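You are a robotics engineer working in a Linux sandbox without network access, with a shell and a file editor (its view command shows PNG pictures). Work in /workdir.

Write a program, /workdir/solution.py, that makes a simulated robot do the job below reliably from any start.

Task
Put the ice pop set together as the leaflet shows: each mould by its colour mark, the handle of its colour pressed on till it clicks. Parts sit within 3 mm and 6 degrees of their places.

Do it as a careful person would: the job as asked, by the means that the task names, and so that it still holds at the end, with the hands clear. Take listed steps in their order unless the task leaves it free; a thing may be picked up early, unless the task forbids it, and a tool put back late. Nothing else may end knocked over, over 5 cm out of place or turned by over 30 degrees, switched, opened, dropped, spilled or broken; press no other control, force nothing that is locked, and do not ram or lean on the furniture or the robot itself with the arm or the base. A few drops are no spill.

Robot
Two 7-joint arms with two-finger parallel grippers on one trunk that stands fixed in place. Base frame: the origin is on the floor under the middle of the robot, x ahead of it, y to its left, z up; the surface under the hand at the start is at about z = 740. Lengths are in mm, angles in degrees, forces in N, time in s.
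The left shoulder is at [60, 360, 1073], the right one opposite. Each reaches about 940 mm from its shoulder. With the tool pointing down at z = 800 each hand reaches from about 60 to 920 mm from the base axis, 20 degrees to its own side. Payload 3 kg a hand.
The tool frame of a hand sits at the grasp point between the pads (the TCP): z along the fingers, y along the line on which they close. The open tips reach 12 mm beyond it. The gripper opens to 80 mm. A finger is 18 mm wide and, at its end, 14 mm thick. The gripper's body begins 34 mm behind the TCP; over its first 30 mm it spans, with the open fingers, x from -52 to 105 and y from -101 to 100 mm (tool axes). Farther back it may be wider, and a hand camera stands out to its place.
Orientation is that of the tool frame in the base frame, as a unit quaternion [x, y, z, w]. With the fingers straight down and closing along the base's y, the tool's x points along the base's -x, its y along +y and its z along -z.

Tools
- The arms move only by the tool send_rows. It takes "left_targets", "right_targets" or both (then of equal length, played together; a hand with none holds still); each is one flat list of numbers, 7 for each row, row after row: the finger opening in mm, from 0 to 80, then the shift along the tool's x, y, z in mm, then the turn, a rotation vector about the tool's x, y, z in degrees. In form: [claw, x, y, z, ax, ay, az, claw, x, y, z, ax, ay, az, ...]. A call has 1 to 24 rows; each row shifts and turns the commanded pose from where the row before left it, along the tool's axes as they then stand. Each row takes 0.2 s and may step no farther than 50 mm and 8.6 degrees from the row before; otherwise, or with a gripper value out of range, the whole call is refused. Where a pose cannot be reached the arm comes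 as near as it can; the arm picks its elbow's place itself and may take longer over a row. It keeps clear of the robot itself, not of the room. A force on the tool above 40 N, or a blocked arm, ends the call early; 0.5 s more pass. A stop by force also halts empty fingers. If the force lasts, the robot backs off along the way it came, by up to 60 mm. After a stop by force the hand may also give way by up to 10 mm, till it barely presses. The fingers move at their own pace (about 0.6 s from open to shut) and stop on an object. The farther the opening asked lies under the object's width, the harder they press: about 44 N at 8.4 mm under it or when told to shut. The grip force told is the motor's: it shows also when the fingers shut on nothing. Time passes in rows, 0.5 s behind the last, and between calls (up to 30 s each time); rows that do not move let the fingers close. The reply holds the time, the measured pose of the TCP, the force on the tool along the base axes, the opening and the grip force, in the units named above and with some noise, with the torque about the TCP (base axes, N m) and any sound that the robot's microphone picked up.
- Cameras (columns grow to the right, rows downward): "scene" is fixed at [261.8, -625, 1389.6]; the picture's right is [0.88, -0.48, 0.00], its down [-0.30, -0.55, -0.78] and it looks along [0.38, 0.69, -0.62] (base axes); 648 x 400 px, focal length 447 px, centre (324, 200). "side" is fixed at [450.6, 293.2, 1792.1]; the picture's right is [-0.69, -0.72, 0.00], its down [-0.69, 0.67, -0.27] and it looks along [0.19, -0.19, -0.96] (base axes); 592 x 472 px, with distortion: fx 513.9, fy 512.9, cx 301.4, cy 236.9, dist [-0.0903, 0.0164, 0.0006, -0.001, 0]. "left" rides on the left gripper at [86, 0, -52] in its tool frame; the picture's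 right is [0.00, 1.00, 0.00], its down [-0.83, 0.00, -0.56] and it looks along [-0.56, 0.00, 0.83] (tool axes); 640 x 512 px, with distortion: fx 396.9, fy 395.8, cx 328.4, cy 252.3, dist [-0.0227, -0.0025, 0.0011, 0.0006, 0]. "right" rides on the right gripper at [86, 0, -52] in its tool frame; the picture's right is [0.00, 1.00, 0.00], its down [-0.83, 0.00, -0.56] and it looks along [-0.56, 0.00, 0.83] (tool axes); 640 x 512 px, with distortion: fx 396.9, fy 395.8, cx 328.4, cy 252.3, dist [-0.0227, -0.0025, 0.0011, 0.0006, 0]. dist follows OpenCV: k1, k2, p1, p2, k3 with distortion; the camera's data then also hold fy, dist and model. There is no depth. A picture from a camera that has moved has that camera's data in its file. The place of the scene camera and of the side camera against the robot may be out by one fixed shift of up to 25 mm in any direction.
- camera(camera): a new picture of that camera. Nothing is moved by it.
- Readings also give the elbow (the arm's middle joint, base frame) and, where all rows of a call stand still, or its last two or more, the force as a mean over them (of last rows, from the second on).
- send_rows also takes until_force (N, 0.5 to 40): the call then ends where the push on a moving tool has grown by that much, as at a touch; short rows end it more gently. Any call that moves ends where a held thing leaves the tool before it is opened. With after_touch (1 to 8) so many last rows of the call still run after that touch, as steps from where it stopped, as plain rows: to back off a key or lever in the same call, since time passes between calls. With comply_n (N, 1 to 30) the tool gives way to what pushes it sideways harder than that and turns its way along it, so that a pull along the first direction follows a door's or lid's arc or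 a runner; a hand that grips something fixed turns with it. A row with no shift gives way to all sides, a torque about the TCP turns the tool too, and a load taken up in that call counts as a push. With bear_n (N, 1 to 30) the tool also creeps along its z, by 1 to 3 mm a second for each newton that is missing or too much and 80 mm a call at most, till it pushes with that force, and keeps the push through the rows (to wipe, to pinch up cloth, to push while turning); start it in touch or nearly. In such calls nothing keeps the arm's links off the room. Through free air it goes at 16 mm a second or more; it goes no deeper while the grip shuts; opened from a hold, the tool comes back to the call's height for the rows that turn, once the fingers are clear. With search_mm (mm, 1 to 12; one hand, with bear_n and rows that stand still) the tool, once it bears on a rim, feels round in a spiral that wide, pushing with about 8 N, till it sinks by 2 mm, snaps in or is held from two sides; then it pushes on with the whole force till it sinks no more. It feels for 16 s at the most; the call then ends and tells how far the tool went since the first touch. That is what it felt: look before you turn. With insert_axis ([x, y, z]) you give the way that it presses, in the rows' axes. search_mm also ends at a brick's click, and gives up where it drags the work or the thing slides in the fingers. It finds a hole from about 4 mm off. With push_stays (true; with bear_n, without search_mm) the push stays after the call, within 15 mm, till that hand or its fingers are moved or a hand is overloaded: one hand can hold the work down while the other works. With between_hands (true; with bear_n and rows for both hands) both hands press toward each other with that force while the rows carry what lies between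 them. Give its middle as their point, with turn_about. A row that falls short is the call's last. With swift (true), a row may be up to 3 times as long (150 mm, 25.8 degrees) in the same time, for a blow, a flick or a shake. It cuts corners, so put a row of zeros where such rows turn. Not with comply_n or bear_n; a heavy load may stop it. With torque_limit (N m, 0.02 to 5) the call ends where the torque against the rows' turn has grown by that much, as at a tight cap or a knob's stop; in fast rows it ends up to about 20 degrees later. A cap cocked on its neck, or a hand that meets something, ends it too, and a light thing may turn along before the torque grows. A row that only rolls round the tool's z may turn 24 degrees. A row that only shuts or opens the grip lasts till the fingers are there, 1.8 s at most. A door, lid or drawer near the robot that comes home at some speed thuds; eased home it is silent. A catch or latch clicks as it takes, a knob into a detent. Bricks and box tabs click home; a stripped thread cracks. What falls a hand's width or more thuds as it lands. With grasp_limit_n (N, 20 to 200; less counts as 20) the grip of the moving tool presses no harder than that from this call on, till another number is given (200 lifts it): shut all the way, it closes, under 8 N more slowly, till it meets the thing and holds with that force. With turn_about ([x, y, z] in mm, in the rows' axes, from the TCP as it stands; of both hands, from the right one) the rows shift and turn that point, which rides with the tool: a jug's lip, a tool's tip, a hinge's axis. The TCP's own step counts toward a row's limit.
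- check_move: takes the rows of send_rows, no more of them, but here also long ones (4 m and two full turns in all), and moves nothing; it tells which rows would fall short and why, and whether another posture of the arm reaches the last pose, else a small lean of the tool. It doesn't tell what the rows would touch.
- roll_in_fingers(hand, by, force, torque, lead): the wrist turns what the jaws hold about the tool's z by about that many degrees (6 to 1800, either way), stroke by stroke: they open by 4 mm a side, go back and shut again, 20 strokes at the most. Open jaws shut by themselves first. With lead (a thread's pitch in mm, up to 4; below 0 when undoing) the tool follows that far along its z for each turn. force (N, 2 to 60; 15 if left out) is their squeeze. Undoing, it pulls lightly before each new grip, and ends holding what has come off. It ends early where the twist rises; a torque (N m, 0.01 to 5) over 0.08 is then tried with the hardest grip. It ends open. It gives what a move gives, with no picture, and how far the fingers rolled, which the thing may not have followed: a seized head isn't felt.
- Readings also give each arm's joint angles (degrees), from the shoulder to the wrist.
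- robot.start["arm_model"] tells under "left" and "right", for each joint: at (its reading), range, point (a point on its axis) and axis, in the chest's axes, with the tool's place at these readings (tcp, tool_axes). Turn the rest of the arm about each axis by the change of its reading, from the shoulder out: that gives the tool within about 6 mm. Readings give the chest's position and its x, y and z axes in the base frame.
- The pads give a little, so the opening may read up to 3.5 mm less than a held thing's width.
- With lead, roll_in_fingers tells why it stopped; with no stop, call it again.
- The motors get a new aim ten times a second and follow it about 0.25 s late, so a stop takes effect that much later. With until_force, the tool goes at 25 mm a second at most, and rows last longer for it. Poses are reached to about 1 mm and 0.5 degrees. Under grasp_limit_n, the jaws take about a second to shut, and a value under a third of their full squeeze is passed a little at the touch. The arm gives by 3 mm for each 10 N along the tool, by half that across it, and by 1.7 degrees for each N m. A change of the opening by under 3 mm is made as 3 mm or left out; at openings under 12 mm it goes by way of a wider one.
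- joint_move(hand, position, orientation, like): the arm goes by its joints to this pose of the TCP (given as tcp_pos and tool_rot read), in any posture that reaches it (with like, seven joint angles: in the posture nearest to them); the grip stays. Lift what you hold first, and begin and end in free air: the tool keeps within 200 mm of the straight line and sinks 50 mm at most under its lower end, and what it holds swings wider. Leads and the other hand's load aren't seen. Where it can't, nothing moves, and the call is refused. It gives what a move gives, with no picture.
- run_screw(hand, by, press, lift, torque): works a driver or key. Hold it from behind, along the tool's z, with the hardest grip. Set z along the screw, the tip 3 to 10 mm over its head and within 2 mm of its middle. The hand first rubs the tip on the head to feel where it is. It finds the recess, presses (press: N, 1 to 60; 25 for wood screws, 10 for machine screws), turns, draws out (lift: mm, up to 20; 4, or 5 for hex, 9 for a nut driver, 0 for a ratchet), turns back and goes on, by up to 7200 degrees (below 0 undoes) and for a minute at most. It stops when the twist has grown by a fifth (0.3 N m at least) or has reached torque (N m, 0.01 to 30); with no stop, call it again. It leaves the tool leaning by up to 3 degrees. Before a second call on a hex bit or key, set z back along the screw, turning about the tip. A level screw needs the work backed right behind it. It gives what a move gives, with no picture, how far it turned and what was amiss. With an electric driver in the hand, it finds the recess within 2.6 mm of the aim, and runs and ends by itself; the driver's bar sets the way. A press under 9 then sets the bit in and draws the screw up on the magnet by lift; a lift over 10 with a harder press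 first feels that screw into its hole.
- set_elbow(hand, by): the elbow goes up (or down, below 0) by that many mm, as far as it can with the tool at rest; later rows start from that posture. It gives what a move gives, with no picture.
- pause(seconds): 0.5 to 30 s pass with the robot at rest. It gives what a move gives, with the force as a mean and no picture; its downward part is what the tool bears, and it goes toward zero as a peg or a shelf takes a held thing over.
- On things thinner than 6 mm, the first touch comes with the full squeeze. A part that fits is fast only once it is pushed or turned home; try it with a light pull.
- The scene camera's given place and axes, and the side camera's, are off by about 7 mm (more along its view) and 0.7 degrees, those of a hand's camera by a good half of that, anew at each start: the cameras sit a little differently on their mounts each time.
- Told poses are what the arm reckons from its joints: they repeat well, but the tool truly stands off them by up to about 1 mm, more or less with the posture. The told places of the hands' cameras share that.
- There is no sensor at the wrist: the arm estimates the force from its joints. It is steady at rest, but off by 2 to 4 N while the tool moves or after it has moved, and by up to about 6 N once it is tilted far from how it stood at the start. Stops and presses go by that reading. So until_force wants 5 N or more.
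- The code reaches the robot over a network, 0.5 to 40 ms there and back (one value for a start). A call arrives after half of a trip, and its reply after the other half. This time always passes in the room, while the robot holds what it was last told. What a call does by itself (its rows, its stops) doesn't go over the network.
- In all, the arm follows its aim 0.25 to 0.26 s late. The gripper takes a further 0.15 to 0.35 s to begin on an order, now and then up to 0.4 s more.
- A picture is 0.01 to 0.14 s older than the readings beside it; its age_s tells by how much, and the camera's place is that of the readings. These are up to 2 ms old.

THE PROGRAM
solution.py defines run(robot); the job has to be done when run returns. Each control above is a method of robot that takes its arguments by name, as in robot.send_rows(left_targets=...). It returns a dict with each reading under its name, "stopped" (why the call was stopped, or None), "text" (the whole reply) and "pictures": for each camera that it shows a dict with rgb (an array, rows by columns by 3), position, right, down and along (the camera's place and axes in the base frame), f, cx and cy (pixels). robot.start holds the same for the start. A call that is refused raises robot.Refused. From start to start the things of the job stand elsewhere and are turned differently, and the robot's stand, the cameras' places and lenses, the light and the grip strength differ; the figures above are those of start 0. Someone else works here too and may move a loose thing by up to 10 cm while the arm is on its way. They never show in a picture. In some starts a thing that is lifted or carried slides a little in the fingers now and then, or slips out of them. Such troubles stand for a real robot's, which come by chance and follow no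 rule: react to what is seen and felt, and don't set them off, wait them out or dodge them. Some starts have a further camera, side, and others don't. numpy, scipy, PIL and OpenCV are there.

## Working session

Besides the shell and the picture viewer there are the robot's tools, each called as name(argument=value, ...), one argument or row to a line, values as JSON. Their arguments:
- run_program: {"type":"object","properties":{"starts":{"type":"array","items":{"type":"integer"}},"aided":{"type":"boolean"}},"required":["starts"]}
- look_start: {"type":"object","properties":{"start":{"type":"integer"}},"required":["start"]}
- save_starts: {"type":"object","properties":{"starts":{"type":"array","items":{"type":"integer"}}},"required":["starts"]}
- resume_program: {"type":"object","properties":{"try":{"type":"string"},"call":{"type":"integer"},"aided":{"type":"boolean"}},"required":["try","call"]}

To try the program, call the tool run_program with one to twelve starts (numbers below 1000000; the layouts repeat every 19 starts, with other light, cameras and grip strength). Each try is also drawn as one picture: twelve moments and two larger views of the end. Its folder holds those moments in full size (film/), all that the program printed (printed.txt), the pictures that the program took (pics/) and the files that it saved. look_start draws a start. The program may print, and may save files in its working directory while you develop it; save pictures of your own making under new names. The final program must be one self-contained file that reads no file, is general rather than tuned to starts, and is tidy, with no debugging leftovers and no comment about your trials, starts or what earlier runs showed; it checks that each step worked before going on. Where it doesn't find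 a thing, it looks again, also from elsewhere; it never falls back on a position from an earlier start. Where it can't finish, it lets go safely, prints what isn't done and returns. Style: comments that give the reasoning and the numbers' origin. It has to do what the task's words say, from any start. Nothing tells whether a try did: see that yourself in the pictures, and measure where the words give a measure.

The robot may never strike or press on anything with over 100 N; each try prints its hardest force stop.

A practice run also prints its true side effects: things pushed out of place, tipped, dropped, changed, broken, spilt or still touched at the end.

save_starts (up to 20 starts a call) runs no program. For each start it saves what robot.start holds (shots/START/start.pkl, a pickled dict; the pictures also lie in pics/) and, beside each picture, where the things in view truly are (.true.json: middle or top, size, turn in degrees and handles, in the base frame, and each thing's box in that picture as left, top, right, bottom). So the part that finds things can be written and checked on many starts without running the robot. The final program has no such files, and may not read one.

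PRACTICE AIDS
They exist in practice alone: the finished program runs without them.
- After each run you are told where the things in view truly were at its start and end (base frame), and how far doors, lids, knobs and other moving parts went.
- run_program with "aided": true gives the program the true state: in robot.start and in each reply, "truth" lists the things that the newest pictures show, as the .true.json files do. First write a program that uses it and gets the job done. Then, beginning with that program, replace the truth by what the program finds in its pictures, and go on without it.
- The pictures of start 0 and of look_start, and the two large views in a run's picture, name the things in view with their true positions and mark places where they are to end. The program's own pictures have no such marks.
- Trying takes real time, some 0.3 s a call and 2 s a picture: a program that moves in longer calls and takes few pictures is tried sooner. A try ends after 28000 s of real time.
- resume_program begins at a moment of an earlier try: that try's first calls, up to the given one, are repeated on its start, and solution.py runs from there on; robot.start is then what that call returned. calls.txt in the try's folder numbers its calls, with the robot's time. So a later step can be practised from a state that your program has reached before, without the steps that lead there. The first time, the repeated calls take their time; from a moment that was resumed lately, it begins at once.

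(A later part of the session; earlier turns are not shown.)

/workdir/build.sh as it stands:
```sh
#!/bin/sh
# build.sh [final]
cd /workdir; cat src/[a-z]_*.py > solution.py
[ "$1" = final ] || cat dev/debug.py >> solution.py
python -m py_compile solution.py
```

```bash
cd /workdir && cat src/g_plan.py
```

```text
# ---------------------------------------------------------------------------------------------
# Planning. A cost of 1 is about the risk of one hand-over; inf means that it cannot be done.
# ---------------------------------------------------------------------------------------------

TURNS = twist(np.c_[np.zeros((2000, 3)), Rotation.random(2000, random_state=0).as_rotvec(degrees=True)])
# The hands meet low over the free front of the table, so that a part that slips stays on it.
MEETING_SPOTS = np.array([[x, y, z] for x in (460, 530) for y in (-130, 0, 130) for z in (860, 920, 980, 1040)], float)
# The jaws open 4 mm a side to let go of a seated part: its neighbours are near.
RELEASE = 8.
# Lifted by this much, a part from the table is clear of the racks' tops.
LIFT = 95.


def swept(tools, load, around, ways):
    """Least gap of a load (one, or one for each tool pose) at the tool poses moved by each of the ways."""
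    room = np.full(len(tools), 10.)
    load = np.broadcast_to(load, (len(tools),) + load.shape[-3:])
    for way in ways:
        open_ = room > 0
        room[open_] = np.minimum(room[open_], clearance(way(tools[open_])[:, None] @ load[open_], around, 10))
    return room


BACKWARDS = [lambda tools, by=by: tools @ shift(z=-by) for by in (0, 15, 35, STANDOFF)]
UPWARDS = [lambda tools, by=by: shift(z=by) @ tools for by in (0, 20, 50, 90)]


def plan_placing(hand, part, grasps, widths):
    """For each grasp: the cost of placing the part with it, the part's pose on the stand when it is
    let go, and the arm's posture above that."""
    world, shape = hand.world, part.shape
    around = hand.obstacles(without=part)
    gaps, halves = np.transpose(list(itertools.product(shape.gaps, (0, 180))))
    releases = np.array([shift(z=gap) @ world.seat(part) @ turn(z=half) for gap, half in zip(gaps, halves)])
    release, grasp = np.nonzero(np.ones((len(releases), 1)) * (grasps[:, 2, 2] < .3) * (grasps[:, 2, 3] > 15))
    tools = releases[release] @ grasps[grasp]
    room = swept(tools, gripper(widths, widths + RELEASE)[grasp], around, UPWARDS)
    free = room > 2
    release, grasp, tools, room = release[free], grasp[free], tools[free], room[free]
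    costs, postures = np.full((len(releases), len(grasps)), np.inf), np.zeros((len(releases), len(grasps), 7))
    if free.any():
        hovers = twist(np.outer(shape.hover - gaps[release], [0, 0, 1, 0, 0, 0])) @ tools
        postures[release, grasp], cost = hand.options([hovers, tools], around)
        # A mould should slide as little as may be; a handle is best pressed along the fingers.
        lean = np.degrees(np.arccos(np.clip(-tools[:, 2, 2], -1, 1)))
        cost += (gaps[release] - shape.gaps[0]) / 25 if shape is MOULD else (lean / 55) ** 2
        costs[release, grasp] = cost + .6 * np.maximum(0, 1 - room / 6)
    best = costs.argmin(0)
    return (costs.min(0) + part.penalty('place', hand, grasps), inv(world.stand) @ releases[best],
            postures[best, np.arange(len(grasps))])


def passing_costs(shape, grasps, widths):
    """Cost of a hand-over from each of these grasps to each plain grasp of the other hand."""
    givers = grasps[:, None] @ gripper(widths, widths + PLAY)
    takers = shape.grasps[shape.grasps.plain]
    # With the tools less than 70 degrees apart the wrists would meet; 120 suits both arms.
    angles = np.degrees(np.arccos(np.clip(grasps[:, :3, 2] @ takers.pose[:, :3, 2].T, -1, 1)))
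    costs = np.where(angles > 70, 1 + takers.cost + np.abs(angles - 120) / 200, np.inf)
    for column, taker in zip(costs.T, takers):
        some = np.isfinite(column)
        room = clearance(givers[some], taker.pose @ gripper(taker.width, taker.width + PLAY), 10)
        column[some] += np.where(room > 3, .5 * (1 - room / 10), np.inf)
    return costs


@functools.cache
def listed_passing_costs(shape):
    return passing_costs(shape, shape.grasps.pose, shape.grasps.width)


def prospects(hands, part):
    """For each hand and listed grasp: the cost of getting the part into place from there, with up
    to three hand-overs."""
    grasps = part.shape.grasps
    placing = {hand: plan_placing(hand, part, grasps.pose, grasps.width)[0] for hand in hands}
    costs = placing
    for _ in range(3):
        taking = {hand: (costs[hand] + part.penalty('take', hand, grasps.pose))[grasps.plain] for hand in hands}
        costs = {hand: np.minimum(placing[hand], (listed_passing_costs(part.shape) + taking[hand.other]).min(1))
                 for hand in hands}
    return costs


def way_out(part, tool, square, width, around):
    """The best two shifts that take a gripped part out of its place, and their cost: straight up,
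    or first along the part, along the fingers or sideways, as from under the drainer's top."""
    sideways = [turn(z=yaw)[:3, :3] @ [reach, 0, 5] for reach in (25, 60) for yaw in range(0, 360, 30)]
    firsts = np.array([[0, 0, 55], *np.outer([55, -55], part.pose[:3, 2]), -55 * tool[:3, 2]] + sideways)
    # The part touches what it rests on, and may seem to overlap it by the error of sight. Any deeper,
    # it stands in a mould (a solid in the model), which only a way upward does not drag along.
    lying = part.pose @ part.shape.boxes
    gaps = clearance(around[:, None], lying)
    overlap = max(0, -gaps.min())
    firsts = firsts[:2] if overlap > 6 and part.pose[2, 2] > .5 else firsts
    lasts = firsts * [1, 1, 0] + [0, 0, LIFT]
    shares = np.linspace(.1, 1, 12)[:, None, None] ** 1.3
    stops = np.concatenate([shares * firsts, firsts + shares * (lasts - firsts)])
    shifts = twist(np.concatenate([stops, 0 * stops], -1)).reshape(-1, 1, 4, 4)
    # A skewed grip may or may not swing the part to the grasp `square`; only the table and the
    # racks' feet can hold it back without being moved.
    swung = tool @ inv(square) @ part.shape.boxes
    tall = moved(around, CUBE)[..., 2].max(1) > TABLE + 6
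    room = clearance(shifts @ tool @ gripper(width), around, 6)
    # What it does not touch yet gets 2 mm more room: the racks are light, and a tip that hooks one lifts it.
    for some, allowance in ((gaps < 4, overlap + 1), (gaps >= 4, -2)):
        for boxes, others in ((lying, around[some]), (swung, around[some & tall])):
            room = np.minimum(room, clearance(shifts @ boxes, others, 8) + allowance)
    room = room.reshape(len(stops), -1)
    # Tight stretches count, the tightest spot, and a little also the detour.
    costs = 1.5 * np.maximum(0, 1 - room / 6).mean(0) + np.maximum(0, 1 - room.min(0))
    costs += norm(firsts[:, :2], axis=1) / 300
    best = costs.argmin()
    return np.array([shift(*firsts[best]), shift(*lasts[best])]), costs[best] if room.min(0)[best] > -3 else np.inf


def pick_obstacles(hand, part):
    """A mould that lies higher than on the bare table (14 mm) may be on the tray even if that has been
    moved, so the fingers stay above a rim's height."""
    around = hand.obstacles(without=part)
    floor = flat(*part.pose[:2, 3], 0) @ slab(170, 170, 0, TRAY_HEIGHT)
    return np.concatenate([around, floor[None]]) if part.shape is MOULD and part.pose[2, 3] > TABLE + 16 else around


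def plan_pick(hands, part):
    """The hand, grasp and way out with the least cost up to the part's place, or None.

    Next to the drainer the wide palm may need the tool skewed; the part then turns square to the pads.
    """
    listed, later = part.shape.grasps, prospects(hands, part)
    index, skew = np.transpose(list(itertools.product(range(len(listed)), range(-32, 33, 8))))
    back = twist(np.outer(listed.back[index], [0, 0, 1, 0, 0, 0]))
    grasps = listed.pose[index] @ back @ twist(np.outer(skew, [0, 0, 0, 1, 0, 0])) @ inv(back)
    widths, tools = listed.width[index], part.pose @ grasps
    openings = widths + PLAY + .4 * np.abs(skew)
    # Skewed by much more than its diagonal's 14 degrees, a stick gripped by its edges rolls over.
    risk = listed.cost[index] + np.abs(skew) / 20 + 2 * (np.abs(skew) > 16)
    choices = []
    for hand in hands:
        around = pick_obstacles(hand, part)
        cost = risk + later[hand][index] + part.penalty('pick', hand, grasps)
        some = np.flatnonzero(np.isfinite(cost) & (tools[:, 2, 2] < -.2))
        some = some[swept(grasps[some], gripper(openings[some]), part.shape.boxes, BACKWARDS) > 1]
        room = swept(tools[some], gripper(widths[some], openings[some]), around, BACKWARDS)
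        cost[some] += np.where(room > .3, 2 * np.maximum(0, 1 - room / 6) ** 2, np.inf)
        some = some[np.isfinite(cost[some])]
        if len(some):
            path = [tools[some] @ shift(z=-STANDOFF), tools[some], shift(z=LIFT) @ tools[some]]
            postures, strain = hand.options(path, around)
            choices += [(total, hand, k, posture) for total, k, posture in zip(cost[some] + strain, some, postures)]
    best, least = None, np.inf
    for cost, hand, k, posture in sorted(choices, key=lambda choice: choice[0])[:60]:
        if cost < least:
            square = listed.pose[index[k]]
            cost += way_out(part, tools[k], square, widths[k], hand.obstacles(without=part))[1]
            if cost < least:
                least = cost
                best = SimpleNamespace(hand=hand, grasp=grasps[k], square=square, width=widths[k], opening=openings[k],
                                       posture=posture)
    return best


def plan_meeting(giver, take):
    """Where the hands can meet for the other one's grasp `take`: the part's pose and both postures, or None."""
    taker, around, back = giver.other, giver.world.boxes(), shift(z=-STANDOFF)
    giving, taking = gripper(giver.opening, giver.opening + PLAY), gripper(take.width, take.width + PLAY)
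    if min(swept(giver.grasp[None], giving, take.pose @ taking, BACKWARDS),
           swept(take.pose[None], taking, giver.grasp @ giving, BACKWARDS)) < 3:
        return None
    # Each hand is at ease pointing forward, down and toward the other.
    ease = sum((TURNS @ grasp)[:, :3, 2] @ unit(np.array([.3, -.75 * hand.outward, -.6]))
               for hand, grasp in ((giver, giver.grasp), (taker, take.pose)))
    turns = TURNS[np.argsort(-ease)[:60]]
    poses = np.array([shift(*spot) @ one for spot in MEETING_SPOTS for one in turns])
    load = np.concatenate([giver.grasp @ giver.load(), giver.grasp @ back @ giving,
                           take.pose @ back @ taking, take.pose @ taking])
    poses = poses[clearance(poses[:, None] @ load, around) >= 25]
    poses = poses[np.argsort(poses[:, 2, 3], kind='stable')[:600]]
    if not len(poses):
        return None
    holding, first = giver.options([poses @ giver.grasp, poses @ giver.grasp @ back], around)
    coming, second = taker.options([poses @ take.pose @ back, poses @ take.pose], around)
    costs = first + second + (poses[:, 2, 3] - TABLE) / 200
    for k in np.argsort(costs)[:40]:
        if np.isfinite(costs[k]):
            there = taker.arm.solve(poses[k:k + 1] @ take.pose, coming[k:k + 1], ease=0, rounds=7)[0]
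            arms = giver.arm.boxes(holding[k:k + 1], giving), taker.arm.boxes(there, taking)
            links = len(giver.arm.bodies)
            if all(clearance(one[:, :links], other[0])[0] > 10 for one, other in (arms, arms[::-1])):
                return SimpleNamespace(pose=poses[k], holding=holding[k], coming=coming[k], take=take)
    return None


def plan_hand_over(giver, limit):
    """The best hand-over that gets the held part into place for less than `limit`, or None."""
    part, taker = giver.part, giver.other
    grasps = part.shape.grasps
    later = prospects((giver, taker), part)[taker] + part.penalty('take', taker, grasps.pose)
    costs = passing_costs(part.shape, giver.grasp[None], np.array([giver.opening]))[0] + later[grasps.plain]
    meetings = (plan_meeting(giver, grasps[grasps.plain][k]) for k in np.argsort(costs)[:20] if costs[k] < limit)
    return next((meeting for meeting in meetings if meeting), None)


def plan_put_down(hand):
    """A tool pose that lays the held part low on a free place of the table, and the posture above it."""
    tools, load = TURNS[TURNS[:, 2, 2] < -.6], hand.load()
    tools[:, 2, 3] = TABLE + 3 - moved(tools[:, None] @ load, CUBE)[..., 2].min((1, 2))
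    tools = tools[np.argsort((tools @ inv(hand.grasp))[:, 2, 3])[:60]]
    tools = np.concatenate([shift(x, y * hand.outward) @ tools for x in (430, 490) for y in (-50, 100, 250)])
    around = hand.obstacles()
    postures, costs = hand.options([shift(z=80) @ tools, tools], around)
    costs += (tools @ inv(hand.grasp))[:, 2, 3] / 20
    costs[swept(tools, load, around[1:], UPWARDS) < 10] = np.inf
    if not np.isfinite(costs.min()):
        raise DeadEnd(f'there is no free place to lay the {hand.part} down')
    return tools[costs.argmin()], postures[costs.argmin()]


# Turns of the tool for pictures from above, and for pictures from the side.
LOOKING = np.array([turn(z=yaw) @ turn(y=180 + pitch) @ turn(x=roll)
                    for yaw in range(-120, 121, 20) for pitch in (-20, 0, 17, 34, 55) for roll in (-30, 0, 30)])
WATCHING = np.array([turn(z=yaw) @ turn(y=180 + pitch) @ turn(x=roll)
                     for yaw in range(-150, 151, 15) for pitch in (-8, -20, -32, -44) for roll in (-20, 0, 20)])


def viewpoints(hand, turns, spot, distance, around):
    """For each turn of the tool: its pose and the arm's posture with the camera aimed at the spot,
    the cost of that, and the direction of sight."""
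    # The fingers fill the picture's lower corners, so the spot is put a little above the middle.
    cameras = turns @ HAND_CAMERA
    ways = cameras[:, :3, :3] @ unit(np.array([0, -.12, 1]))
    tools = turns.copy()
    tools[:, :3, 3] = spot - ways * distance - cameras[:, :3, 3]
    postures, costs = hand.options([tools], around)
    costs += np.where(clearance(hand.arm.boxes(postures, hand.load()), around, 20) >= 20, 0, np.inf)
    return tools, postures, costs, ways


def hidden_shares(tools, costs, points, blockers):
    """For each tool pose that can be taken: the share of the points that its camera cannot see."""
    origins = (tools @ HAND_CAMERA)[:, :3, 3]
    return np.array([np.mean(first_hit(origin, points - origin, blockers) < .97) if np.isfinite(cost) else 1.
                     for origin, cost in zip(origins, costs)])


def plan_looks(hand, points, distance, earlier, roll):
    """The best few (cost, hand, tool pose, posture) for a picture of the points from another side
    than the earlier views; with `roll`, also with the camera turned another way."""
    spot = points.mean(0)
    tools, postures, costs, ways = viewpoints(hand, LOOKING, spot, distance, hand.obstacles())
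    costs += np.maximum(0, np.degrees(np.arccos(-ways[:, 2])) - (35 if earlier else 15)) / 15
    costs += 2 * hidden_shares(tools, costs, points, hand.world.fixtures())
    for view in earlier:
        before = unit(spot - view.pose[:3, 3])
        costs += np.maximum(0, 45 - np.degrees(np.arccos(np.clip(ways @ before, -1, 1)))) / 25
        costs += roll * np.maximum(0, 100 - apart(view.pose, tools @ HAND_CAMERA)[1]) / 25
    costs += 3 * bool(hand.part)
    return [(costs[k], hand, tools[k], postures[k]) for k in np.argsort(costs)[:5] if np.isfinite(costs[k])]


def plan_watch(hand, low):
    """Tool pose and posture from which the other hand sees the held part and the stand, and stays
    clear of this hand on its way down to the tool pose `low`; or None.

    A part can slide and swing only across the jaws' line, which the holding hand's own camera sees
    edge on. So the other one looks along that line as nearly as it can.
    """
    world, part = hand.world, hand.part
    down = hand.arm.solve(low[None], hand.joints[None], ease=0, rounds=12)[0][0]
    arm = hand.arm.boxes(np.linspace(hand.joints, down, 3), np.concatenate([hand.load(), gripper(80.)]))
    spot = (hand.part_pose[:3, 3] + world.seat(part)[:3, 3]) / 2
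    around, points = np.concatenate([world.boxes(), *arm]), moved(hand.part_pose, part.shape.points[:30])
    plans = []
    for distance in (270, 340):
        tools, postures, costs, ways = viewpoints(hand.other, WATCHING, spot, distance, around)
        costs += 4 * np.maximum(0, .8 - np.abs(ways @ hand.pose[:3, 1])) + distance / 200
        costs += 3 * hidden_shares(tools, costs, points, hand.pose @ gripper(hand.opening))
        # Seen more flatly than 25 degrees, the marks on the stand shrink to a few pixels.
        costs += 5 * np.maximum(0, .42 + ways[:, 2])
        plans.append((costs.min(), tools[costs.argmin()], postures[costs.argmin()]))
    cost, tool, posture = min(plans, key=lambda plan: plan[0])
    return (tool, posture) if np.isfinite(cost) else None
```

```bash
cd /workdir && cat src/h_job.py
```

```text
# ---------------------------------------------------------------------------------------------
# The job
# ---------------------------------------------------------------------------------------------

# From 340 mm a hand camera covers about 500 x 400 mm, so these spots cover the table with overlap.
SWEEP = np.array([[x, y, TABLE + 30] for x in (730, 480) for y in (50, -250, 350, -420, 560)], float)
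# A handle clicks on at about 20 N. The harder second push stays under the arm's limit of 40 N.
PUSHES = (27., 34.)
# Its plug finds the mouth from up to 1.7 mm off, so these spots round the aim leave no gap.
FEELING_SPOTS = [(0, 0), (2, 0), (-2, 0), (0, 2), (0, -2), (2, 2), (-2, -2), (2, -2), (-2, 2)]
# Rows this short keep a stop at a force from coming late.
FEELING_STEP = 1.3
# Twelve parts need about a minute each. After ten times as long (in s) the job is given up.
PATIENCE = 7200.


class Job:
    def __init__(self, robot):
        self.readings, self.world = dict(robot.start), World()
        self.hands = [Hand(robot, self.readings, self.world, side) for side in ('left', 'right')]
        self.left, self.right = self.hands
        self.left.other, self.right.other = self.right, self.left

    # Looking ---------------------------------------------------------------------------------

    def look_at(self, points, distance, earlier=(), hands=None, roll=False):
        """Take a picture of the points with the hand that does it best, an empty one if it can."""
        points = np.atleast_2d(points)
        plans = [plan for hand in hands or self.hands for plan in plan_looks(hand, points, distance, earlier, roll)]
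        for _, hand, tool, posture in sorted(plans, key=lambda plan: plan[0]):
            hand.other.park()
            if hand.route(posture):
                hand.travel(tool, posture, opening=80)
                return hand.photo()
        raise Trouble('no camera gets there')

    def add_look(self, views, points, distance, hands=None):
        """Add a picture from yet another side to the views. Returns whether one could be taken."""
        try:
            views.append(self.look_at(points, distance, views[-3:], hands))
        except Trouble:
            return False
        return True

    def learn_stand(self, hand):
        """Find the stand with this hand's camera, and from three views of it that camera's mount."""
        world = self.world
        for spot in SWEEP if world.stand is None else [world.stand[:3, 3] + [0, 0, STAND_HEIGHT], *SWEEP]:
            views, hand.camera.error = [], np.zeros(6)
            if not self.add_look(views, spot, 380, [hand]):
                continue
            rough, share = match_marks(views[0])
            # If only some marks show, the stand may be at the picture's edge: bring it to the middle.
            if .3 < share < .7 and self.add_look(views, moved(rough, MARKS), 380, [hand]):
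                views = views[1:]
                rough, share = match_marks(views[0])
            if share < .55:
                continue
            for distance in (290, 310):
                views.append(self.look_at(moved(rough, MARKS), distance, views, [hand], roll=True))
            stand = calibrate(hand.camera, rough, views)
            holes = read_marks(stand, views)
            if holes and world.fit_stand(views, stand)[1] > .7:
                world.stand, world.holes = stand, holes
                return
        raise Trouble('the stand was not found')

    def learn_drainer(self):
        """Find the drainer, and look at it from the front and from its far end, where handles may hide."""
        world, views = self.world, []
        for spot in SWEEP[[1, 6, 3, 8, 1, 0]]:
            if not self.add_look(views, spot, 360, [self.right]):
                continue
            rough, share = world.fit_drainer(views, spot_drainer(world.views, world.stand))
            if len(views) < 2 or share < .4:
                continue
            if world.unseen:
                world.drainer = rough
            for offset in ([-80, 0, 15], [0, -125, 15]):
                self.add_look(views, rough[:3, 3] + offset, 280, [self.right])
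            guesses = rough, spot_drainer(world.views, world.stand)
            drainer, share = max((world.fit_drainer(views, guess) for guess in guesses), key=lambda fit: fit[1])
            if share > .5:
                world.drainer = drainer
                return
        raise Trouble('the drainer was not found')

    def survey(self):
        """Learn the cameras, the fixtures and the parts. The first picture of each camera is of the stand."""
        world = self.world
        self.learn_stand(self.left)
        views = []
        for _ in range(2):
            self.add_look(views, SWEEP[2] + [-40, 50, 0], 350, [self.left])
        self.learn_stand(self.right)
        self.learn_drainer()
        world.leaflet = spot_leaflet(world.views, world.fixtures())
        for part in world.parts:
            part.near = SWEEP[2 if part.shape is MOULD else 1]
            clue = world.locate(part)
            part.near = part.near if clue is None else clue
        for part in world.parts:
            if part.pose is None:
                self.find(part)
        world.lay_tray()
        world.unseen = []

    def find(self, part, thorough=True):
        """Look for a part: where it was last, then wherever a picture hints at it, then all over the table."""
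        world, views = self.world, []
        clue = world.locate(part)
        start = part.near if clue is None else clue
        start = np.r_[start[:2], min(start[2], TABLE + 60)]
        spots = [start] * 3 + thorough * 2 * list(SWEEP[np.argsort(norm(SWEEP - start, axis=1))])
        clues = []
        while spots and (part.pose is None or part.doubted):
            spot = spots.pop(0)
            if part.pose is not None and norm(spot - part.pose[:3, 3]) < 30:
                points = moved(part.pose, part.shape.points[:30])
            else:
                points = spot
            if not self.add_look(views, points, 300 if len(views) < 3 else 340):
                continue
            clue = world.locate(part)
            if clue is not None and all(norm(clue - other) > 30 for other in clues):
                clues.append(clue)
                spots[:0] = [clue] * 2
        if part.doubted:
            part.pose, part.doubted, part.done = None, False, False

    def follow_stand(self):
        """Find the stand anew with what is seated in it. It is taken to have turned by less than 90 degrees."""
        world, views = self.world, []
        for _ in range(4):
            if self.add_look(views, moved(world.stand, MARKS), 380) and len(views) > 1:
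                guesses = world.stand, facing(spot_stand(views), world.stand)
                stand, share = max((world.fit_stand(views, guess) for guess in guesses), key=lambda fit: fit[1])
                if share > .6:
                    return world.set_stand(stand)
        raise Trouble('the stand was not found again')

    def look_again(self):
        """Clear up every doubt with new pictures before an arm goes near anything. A part that is
        not where it was may have gone along with its rack, or may have pushed it."""
        world = self.world
        doubted = [part for part in world.parts if part.doubted]
        if doubted:
            # Only the newest view is sure to be from after the change.
            world.views = world.views[-1:]
        if world.stand_doubted or any(part.done for part in doubted):
            world.stand_doubted = False
            self.attempt(self.follow_stand)
        if any(part.shape is HANDLE and not part.done for part in doubted):
            self.attempt(self.learn_drainer)
        for part in world.parts:
            if part.doubted:
                self.find(part, thorough=False)

    def measure_grasp(self, hand, views, slack, least=FAIR_FIT):
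        """Find how the held part sits between the pads. Returns whether the fit scored over `least`."""
        part, shape, tool = hand.part, hand.part.shape, hand.pose
        sights = [self.world.sight(view, part, slack) for view in views]
        # The first view is the hand's own: it grazes the part's sides, where gloss hides the true edge.
        sights[0].weight *= .4
        # The pads keep it centred and square; it can slide along them and swing about their line.
        guesses = [tool @ twist([x, 0, z, 0, swing, 0]) @ inv(hand.grasp) for x, z, swing in (
            (0, 0, 0), (0, 6, 0), (6, 0, 0), (-6, 0, 0), (0, -6, 0), (0, 0, 15), (0, 0, -15), (0, 0, 35), (0, 0, -35))]
        pose, score = best_fit(shape, guesses, sights, reach=18, spread=(6, 1.5, 6, .7, 12, .7), pivot=tool)
        if pose is not None:
            # Held by its narrow sides it can also roll about its length: onto its diagonal, or right over.
            rolled = best_fit(shape, [pose @ turn(z=roll) for roll in (0, 16, -16, 90)], sights, reach=12,
                              spread=(2, 2, 2, 2, 2, 10), pivot=frame(pose[:3, :3].T, tool[:3, 3]))
            pose, score = rolled if rolled[1] > score + .05 else (pose, score)
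        # A free search needs two views: in one, a part seen end on looks the same either way round.
        if score < least and len(views) > 1:
            found = best_fit(shape, coarse_poses(shape, hand.part_pose[:3, 3], sights), sights, reach=15)
            pose, score = max((pose, score), found, key=lambda fit: fit[1])
        if score > least:
            hand.grasp = inv(facing(pose, hand.part_pose)) @ tool
            for view in views:
                view.loads = [(part, pose)]
        return score > least

    def check_grasp(self, hand):
        """One view tells the swing badly, so it changes the grasp only for a clearly better fit."""
        view = hand.photo()
        sight = self.world.sight(view, hand.part, slack=1.5)
        score = best_fit(hand.part.shape, [hand.part_pose], [sight], reach=14, spread=[.3] * 6)[1]
        if score < FAIR_FIT:
            self.measure_grasp(hand, [view], slack=.5, least=max(FAIR_FIT, score + .15))

    # Handling --------------------------------------------------------------------------------

    def grip(self, hand, tool, width):
        """Go in from the standoff and shut the jaws; back out again unless they meet the expected width."""
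        start, opening = hand.aim, hand.order
        if hand.creep(tool):
            hand.jaws(0)
            # The pads give by up to 3.5 mm, and a part gripped askew reads a little wider.
            if max(1.2, width - 4.5) < hand.opening < width + 5:
                return True
            hand.jaws(opening)
        hand.line(start)
        return False

    def pick(self, part):
        world = self.world
        plan = plan_pick(self.hands, part)
        if plan is None:
            raise DeadEnd(f'no hand finds a way to take the {part}')
        hand = plan.hand
        part.failures.append(('pick', hand, plan.grasp))
        hand.other.park()
        hand.travel(part.pose @ plan.grasp @ shift(z=-STANDOFF), plan.posture, plan.opening)
        # The close view takes out the 2 mm or so that the far ones left, and shows whether anything has moved.
        sight = world.sight(hand.photo(), part, slack=.5)
        pose, score = best_fit(part.shape, [part.pose], [sight], reach=14, spread=(2, 2, 1.5, 2, 2, 2),
                               pivot=shift(*part.pose[:3, 3]))
        part.doubted = score < FAIR_FIT or change(pose, part.pose) > 8
        if any(other.doubted for other in world.parts):
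            if not part.doubted:
                part.failures.pop()
            raise Trouble(f'things are not where they were near the {part}')
        part.pose = pose
        # The closer look may have moved the grasp toward the table: stay back by as much as it takes.
        tools = pose @ plan.grasp @ twist(np.outer(-np.arange(4.), [0, 0, 1, 0, 0, 0]))
        room = swept(tools, gripper(plan.width, plan.opening), pick_obstacles(hand, part), BACKWARDS)
        back = np.minimum(room, 2).argmax()
        grasp = plan.square @ shift(z=-back)
        ways, cost = way_out(part, tools[back], grasp, plan.width, hand.obstacles(without=part))
        if room[back] < -.5 or np.isinf(cost):
            raise Trouble(f'there is too little room round the {part}')
        gripped = self.grip(hand, tools[back], plan.width)
        world.forget(part, pose[:3, 3])
        if not gripped:
            part.pose, part.doubted = pose, True
            raise Trouble(f'the {hand.side} hand missed the {part}')
        hand.part, hand.grasp, part.clicked = part, grasp, False
        free, high = ways @ hand.aim
        hand.line(free, step=10)
        if not hand.line(high, step=10):
            raise Trouble(f'the {part} could not be lifted')
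        part.failures.pop()
        self.check_grasp(hand)

    def hand_over(self, giver, meeting):
        taker, part, take = giver.other, giver.part, meeting.take
        part.failures.append(('take', taker, take.pose))
        taker.park()
        giver.travel(meeting.pose @ giver.grasp, meeting.holding)
        taker.travel(meeting.pose @ take.pose @ shift(z=-STANDOFF), meeting.coming, take.width + PLAY)
        giver.check_hold()
        views = [giver.photo(), taker.photo()]
        # The taker's own view says best where the part is for its fingers.
        views[1].firmness = np.eye(3) * 10
        if not self.measure_grasp(giver, views, slack=1.5):
            raise Trouble(f'the {part} is not seen clearly in the {giver.side} hand')
        tool, holder = giver.part_pose @ take.pose, giver.pose @ gripper(giver.opening)
        room = swept(tool[None], gripper(take.width, take.width + PLAY), holder, BACKWARDS)[0]
        if room < 1 or change(giver.part_pose, meeting.pose) > 25:
            raise Trouble(f'the {part} has slid in the {giver.side} hand')
        if not (taker.line(tool @ shift(z=-40)) and self.grip(taker, tool, take.width)):
            raise Trouble(f'the {taker.side} hand missed the {part}')
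        taker.part, taker.grasp, giver.part = part, take.pose, None
        giver.jaws(giver.opening + PLAY)
        giver.line(giver.aim @ shift(z=-STANDOFF))
        taker.check_hold()
        part.failures.pop()
        self.check_grasp(taker)

    def enter(self, hand, tool):
        """Feel the handle's plug into the mould with light touches. Returns whether it is in."""
        if not hand.creep(shift(z=9) @ tool):
            return False
        for aside in FEELING_SPOTS:
            # The move is reckoned from the measured pose, which takes out the arm's lag of up to 1.5 mm.
            hand.line(shift(*self.world.stand[:2, :2] @ aside, 9) @ tool @ inv(hand.pose) @ hand.aim)
            hand.line(shift(z=-18) @ hand.aim, step=FEELING_STEP, until_force=TOUCH)
            # The rim stops the plug 6 mm above its seat, the catch 1 mm above it.
            if hand.pose[2, 3] < tool[2, 3] + 3.3:
                return True
            hand.line(shift(z=4) @ hand.aim)
        return False

    def press(self, hand, tool):
        """Push the handle down on its mould until it is heard to click; the push is taken off after."""
        hand.snapped = False
        for push in PUSHES if self.enter(hand, tool) else ():
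            if not hand.snapped:
                # The arm gives about 0.55 mm for each N.
                hand.line(shift(z=-22) @ hand.aim, step=FEELING_STEP, until_force=push)
                hand.line(hand.pose)
        return hand.snapped

    def line_up(self, hand, release):
        """Over the stand, measure stand and held part in the same pictures, so that the errors of
        the arms drop out. Returns the hands that look on."""
        world, onlookers = self.world, [hand]
        watch = plan_watch(hand, world.stand @ release @ hand.grasp)
        if watch:
            hand.other.travel(*watch, opening=80)
            hand.check_hold()
            onlookers.append(hand.other)
        views = [onlooker.photo() for onlooker in onlookers]
        stand, share = world.fit_stand(views, world.stand, anchor=True)
        world.stand_doubted = share < .5
        if world.stand_doubted or any(part.doubted for part in world.parts):
            raise Trouble('things are not where they were at the stand')
        world.set_stand(stand)
        if watch and not self.measure_grasp(hand, views, slack=1.5):
            raise Trouble(f'the {hand.part} is not seen clearly in the {hand.side} hand')
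        return onlookers

    def place(self, hand, release, posture):
        world, part = self.world, hand.part
        shape = part.shape
        part.failures.append(('place', hand, hand.grasp))
        hand.other.park()
        above = shift(z=shape.hover - (release[2, 3] - STAND_HEIGHT - shape.seat))
        hand.travel(above @ world.stand @ release @ hand.grasp, posture)
        planned = hand.part_pose
        onlookers = self.line_up(hand, release)
        tool = world.stand @ release @ hand.grasp
        room = swept(tool[None], gripper(hand.opening, hand.opening + RELEASE), world.boxes(), UPWARDS)[0]
        if room < .5 or change(planned, hand.part_pose) > 15:
            part.failures.pop()
            raise Trouble(f'the {part} has slid in the {hand.side} hand')
        hover = above @ tool
        if not hand.line(hover):
            raise Trouble(f'the {hand.side} arm cannot hold the {part} upright over its place')
        if shape is MOULD:
            # From 40 mm above its seat it is through the stand's top, and a touch does not matter.
            placed = hand.creep(tool) or hand.part_pose[2, 3] - world.seat(part)[2, 3] < 40
        else:
            placed = part.clicked = self.press(hand, tool)
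        if not placed:
            hand.line(hover)
            raise Trouble(f'the {part} did not go home')
        hand.part = None
        world.forget(part, world.seat(part)[:3, 3])
        part.pose = world.seat(part)
        hand.jaws(hand.opening + RELEASE)
        hand.line(hover)
        hand.jaws(80)
        sights = [world.sight(onlooker.photo(), part) for onlooker in onlookers]
        pose, score = best_fit(shape, [part.pose], sights, spread=(2, 2, 6, 3, 3, 3))
        if score > FAIR_FIT:
            world.rest(part, pose)
        if not part.done:
            part.doubted = True
            raise Trouble(f'the {part} is not seen in its place')

    def put_down(self, hand):
        """Lay the held part on a free place of the table."""
        tool, posture = plan_put_down(hand)
        hand.other.park()
        hand.travel(shift(z=80) @ tool, posture)
        hand.creep(tool)
        self.world.forget(hand.part, hand.part_pose[:3, 3])
        hand.part = None
        hand.jaws(hand.opening + PLAY)
        hand.line(shift(z=80) @ tool)

    # The whole -------------------------------------------------------------------------------

    def step(self, part):
        """Do the next thing that brings the part nearer to its place."""
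        for hand in self.hands:
            hand.check_hold()
        self.look_again()
        hand = next((hand for hand in self.hands if hand.part), None)
        if hand and hand.part is not part:
            self.put_down(hand)
        elif hand:
            (cost,), (release,), (posture,) = plan_placing(hand, part, hand.grasp[None], np.array([hand.opening]))
            meeting = plan_hand_over(hand, cost) if cost > 1.5 else None
            if meeting:
                self.hand_over(hand, meeting)
            elif np.isfinite(cost):
                self.place(hand, release, posture)
            else:
                self.put_down(hand)
        elif part.pose is None:
            self.find(part)
            if part.pose is None:
                raise DeadEnd(f'the {part} was not found')
        elif not part.done:
            self.pick(part)

    def attempt(self, action, *arguments):
        """Run an action and tell of its trouble. Returns whether it is worth going on."""
        try:
            action(*arguments)
        except Trouble as trouble:
            print(f'Trouble: {trouble}.')
            return not isinstance(trouble, DeadEnd)
        return True

    def install(self, part):
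        # Without trouble a part takes up to four steps; the rest leaves room for several slips.
        for _ in range(24):
            if (part.done and not part.doubted) or self.readings['clock'] > PATIENCE:
                return
            if not self.attempt(self.step, part):
                return

    def review(self):
        """Look at the stand from two sides; what is not seen in its place is sought again."""
        views = []
        for _ in range(2):
            self.add_look(views, self.world.stand[:3, 3] + [0, 0, 100], 330)
        self.look_again()

    def withdraw(self, hand):
        hand.check_hold()
        if hand.part:
            self.put_down(hand)
        hand.park()

    def work(self):
        """Go through the parts in the leaflet's order, and again for those that are not in place."""
        world = self.world
        moulds, handles = world.parts[:len(COLOURS)], world.parts[len(COLOURS):]
        for _ in range(3):
            if world.unseen:
                self.attempt(self.survey)
            if not world.unseen:
                # A part that is hemmed in may be free once the others are gone, so each gets a second turn.
                for mould in moulds * 2:
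                    self.install(mould)
                for mould, handle in zip(moulds * 2, handles * 2):
                    if mould.done:
                        self.install(handle)
                self.attempt(self.review)
            # A second go clears the hands that met trouble on the first.
            for hand in self.hands * 2:
                self.attempt(self.withdraw, hand)
            if all(part.done for part in world.parts):
                return


def run(robot):
    job = Job(robot)
    job.work()
    missing = [str(part) for part in job.world.parts if not part.done]
    print('Not in place: ' + ', '.join(missing) + '.' if missing else 'All moulds are in and all handles clicked on.')
```

```bash
cd /workdir && ./build.sh && OMP_NUM_THREADS=1 timeout 560 python dev/fake.py 008_start104 120:slip 200:yellow_handle:40,-30,25 330:slip 2>&1 | tail -30; grep -v '^ ' /tmp/fake/log.txt | tail -5
```

```text
All moulds are in and all handles clicked on.
in place: 12
[ 558  558.0  178]    rest green handle [685.1 162.1 829.1] done  off seat [-0.  -0.  -0.1 -0.2 -0.1 -0.1]
[ 564  564.0  179]       photo left
[ 567  567.0  180]       photo left
[ 570  570.0  180] PRINT All moulds are in and all handles clicked on.
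[ 570  570.0  180] END
```

```bash
cd /workdir && grep -n -i 'PRINT\|EVENT\|slip' /tmp/fake/log.txt | head -20; cp -r src dev/src_v15; ./build.sh final; awk 'length>120' solution.py | wc -l; python -m pyflakes solution.py 2>&1 | head; grep -n -i 'start [0-9]\|debug\|trial\|earlier run\|practice' solution.py; wc -l solution.py; cp solution.py dev/solution_v15_final.py
```

```text
132:[ 120  119.0   70] FAKE event ['120', 'slip']
133:[ 120  120.0   70] PRINT Trouble: the red mould slipped out of the left hand.
188:[ 200  199.0   89] FAKE event ['200', 'yellow_handle', '40,-30,25']
207:[ 224  224.0   94] PRINT Trouble: things are not where they were at the stand.
286:[ 330  329.0  126] FAKE event ['330', 'slip']
288:[ 332  332.0  126] PRINT Trouble: the right hand missed the orange handle.
457:[ 570  570.0  180] PRINT All moulds are in and all handles clicked on.
0
python3.13: No module named pyflakes
762:        def misses(trial):
763:            error, stand = twist(trial[:6]), flat(*trial[6:])
768:            return np.concatenate([np.concatenate(off) * .15, trial[:6] / [4, 4, 6, .4, .4, .4] * .5])
1981 solution.py
```

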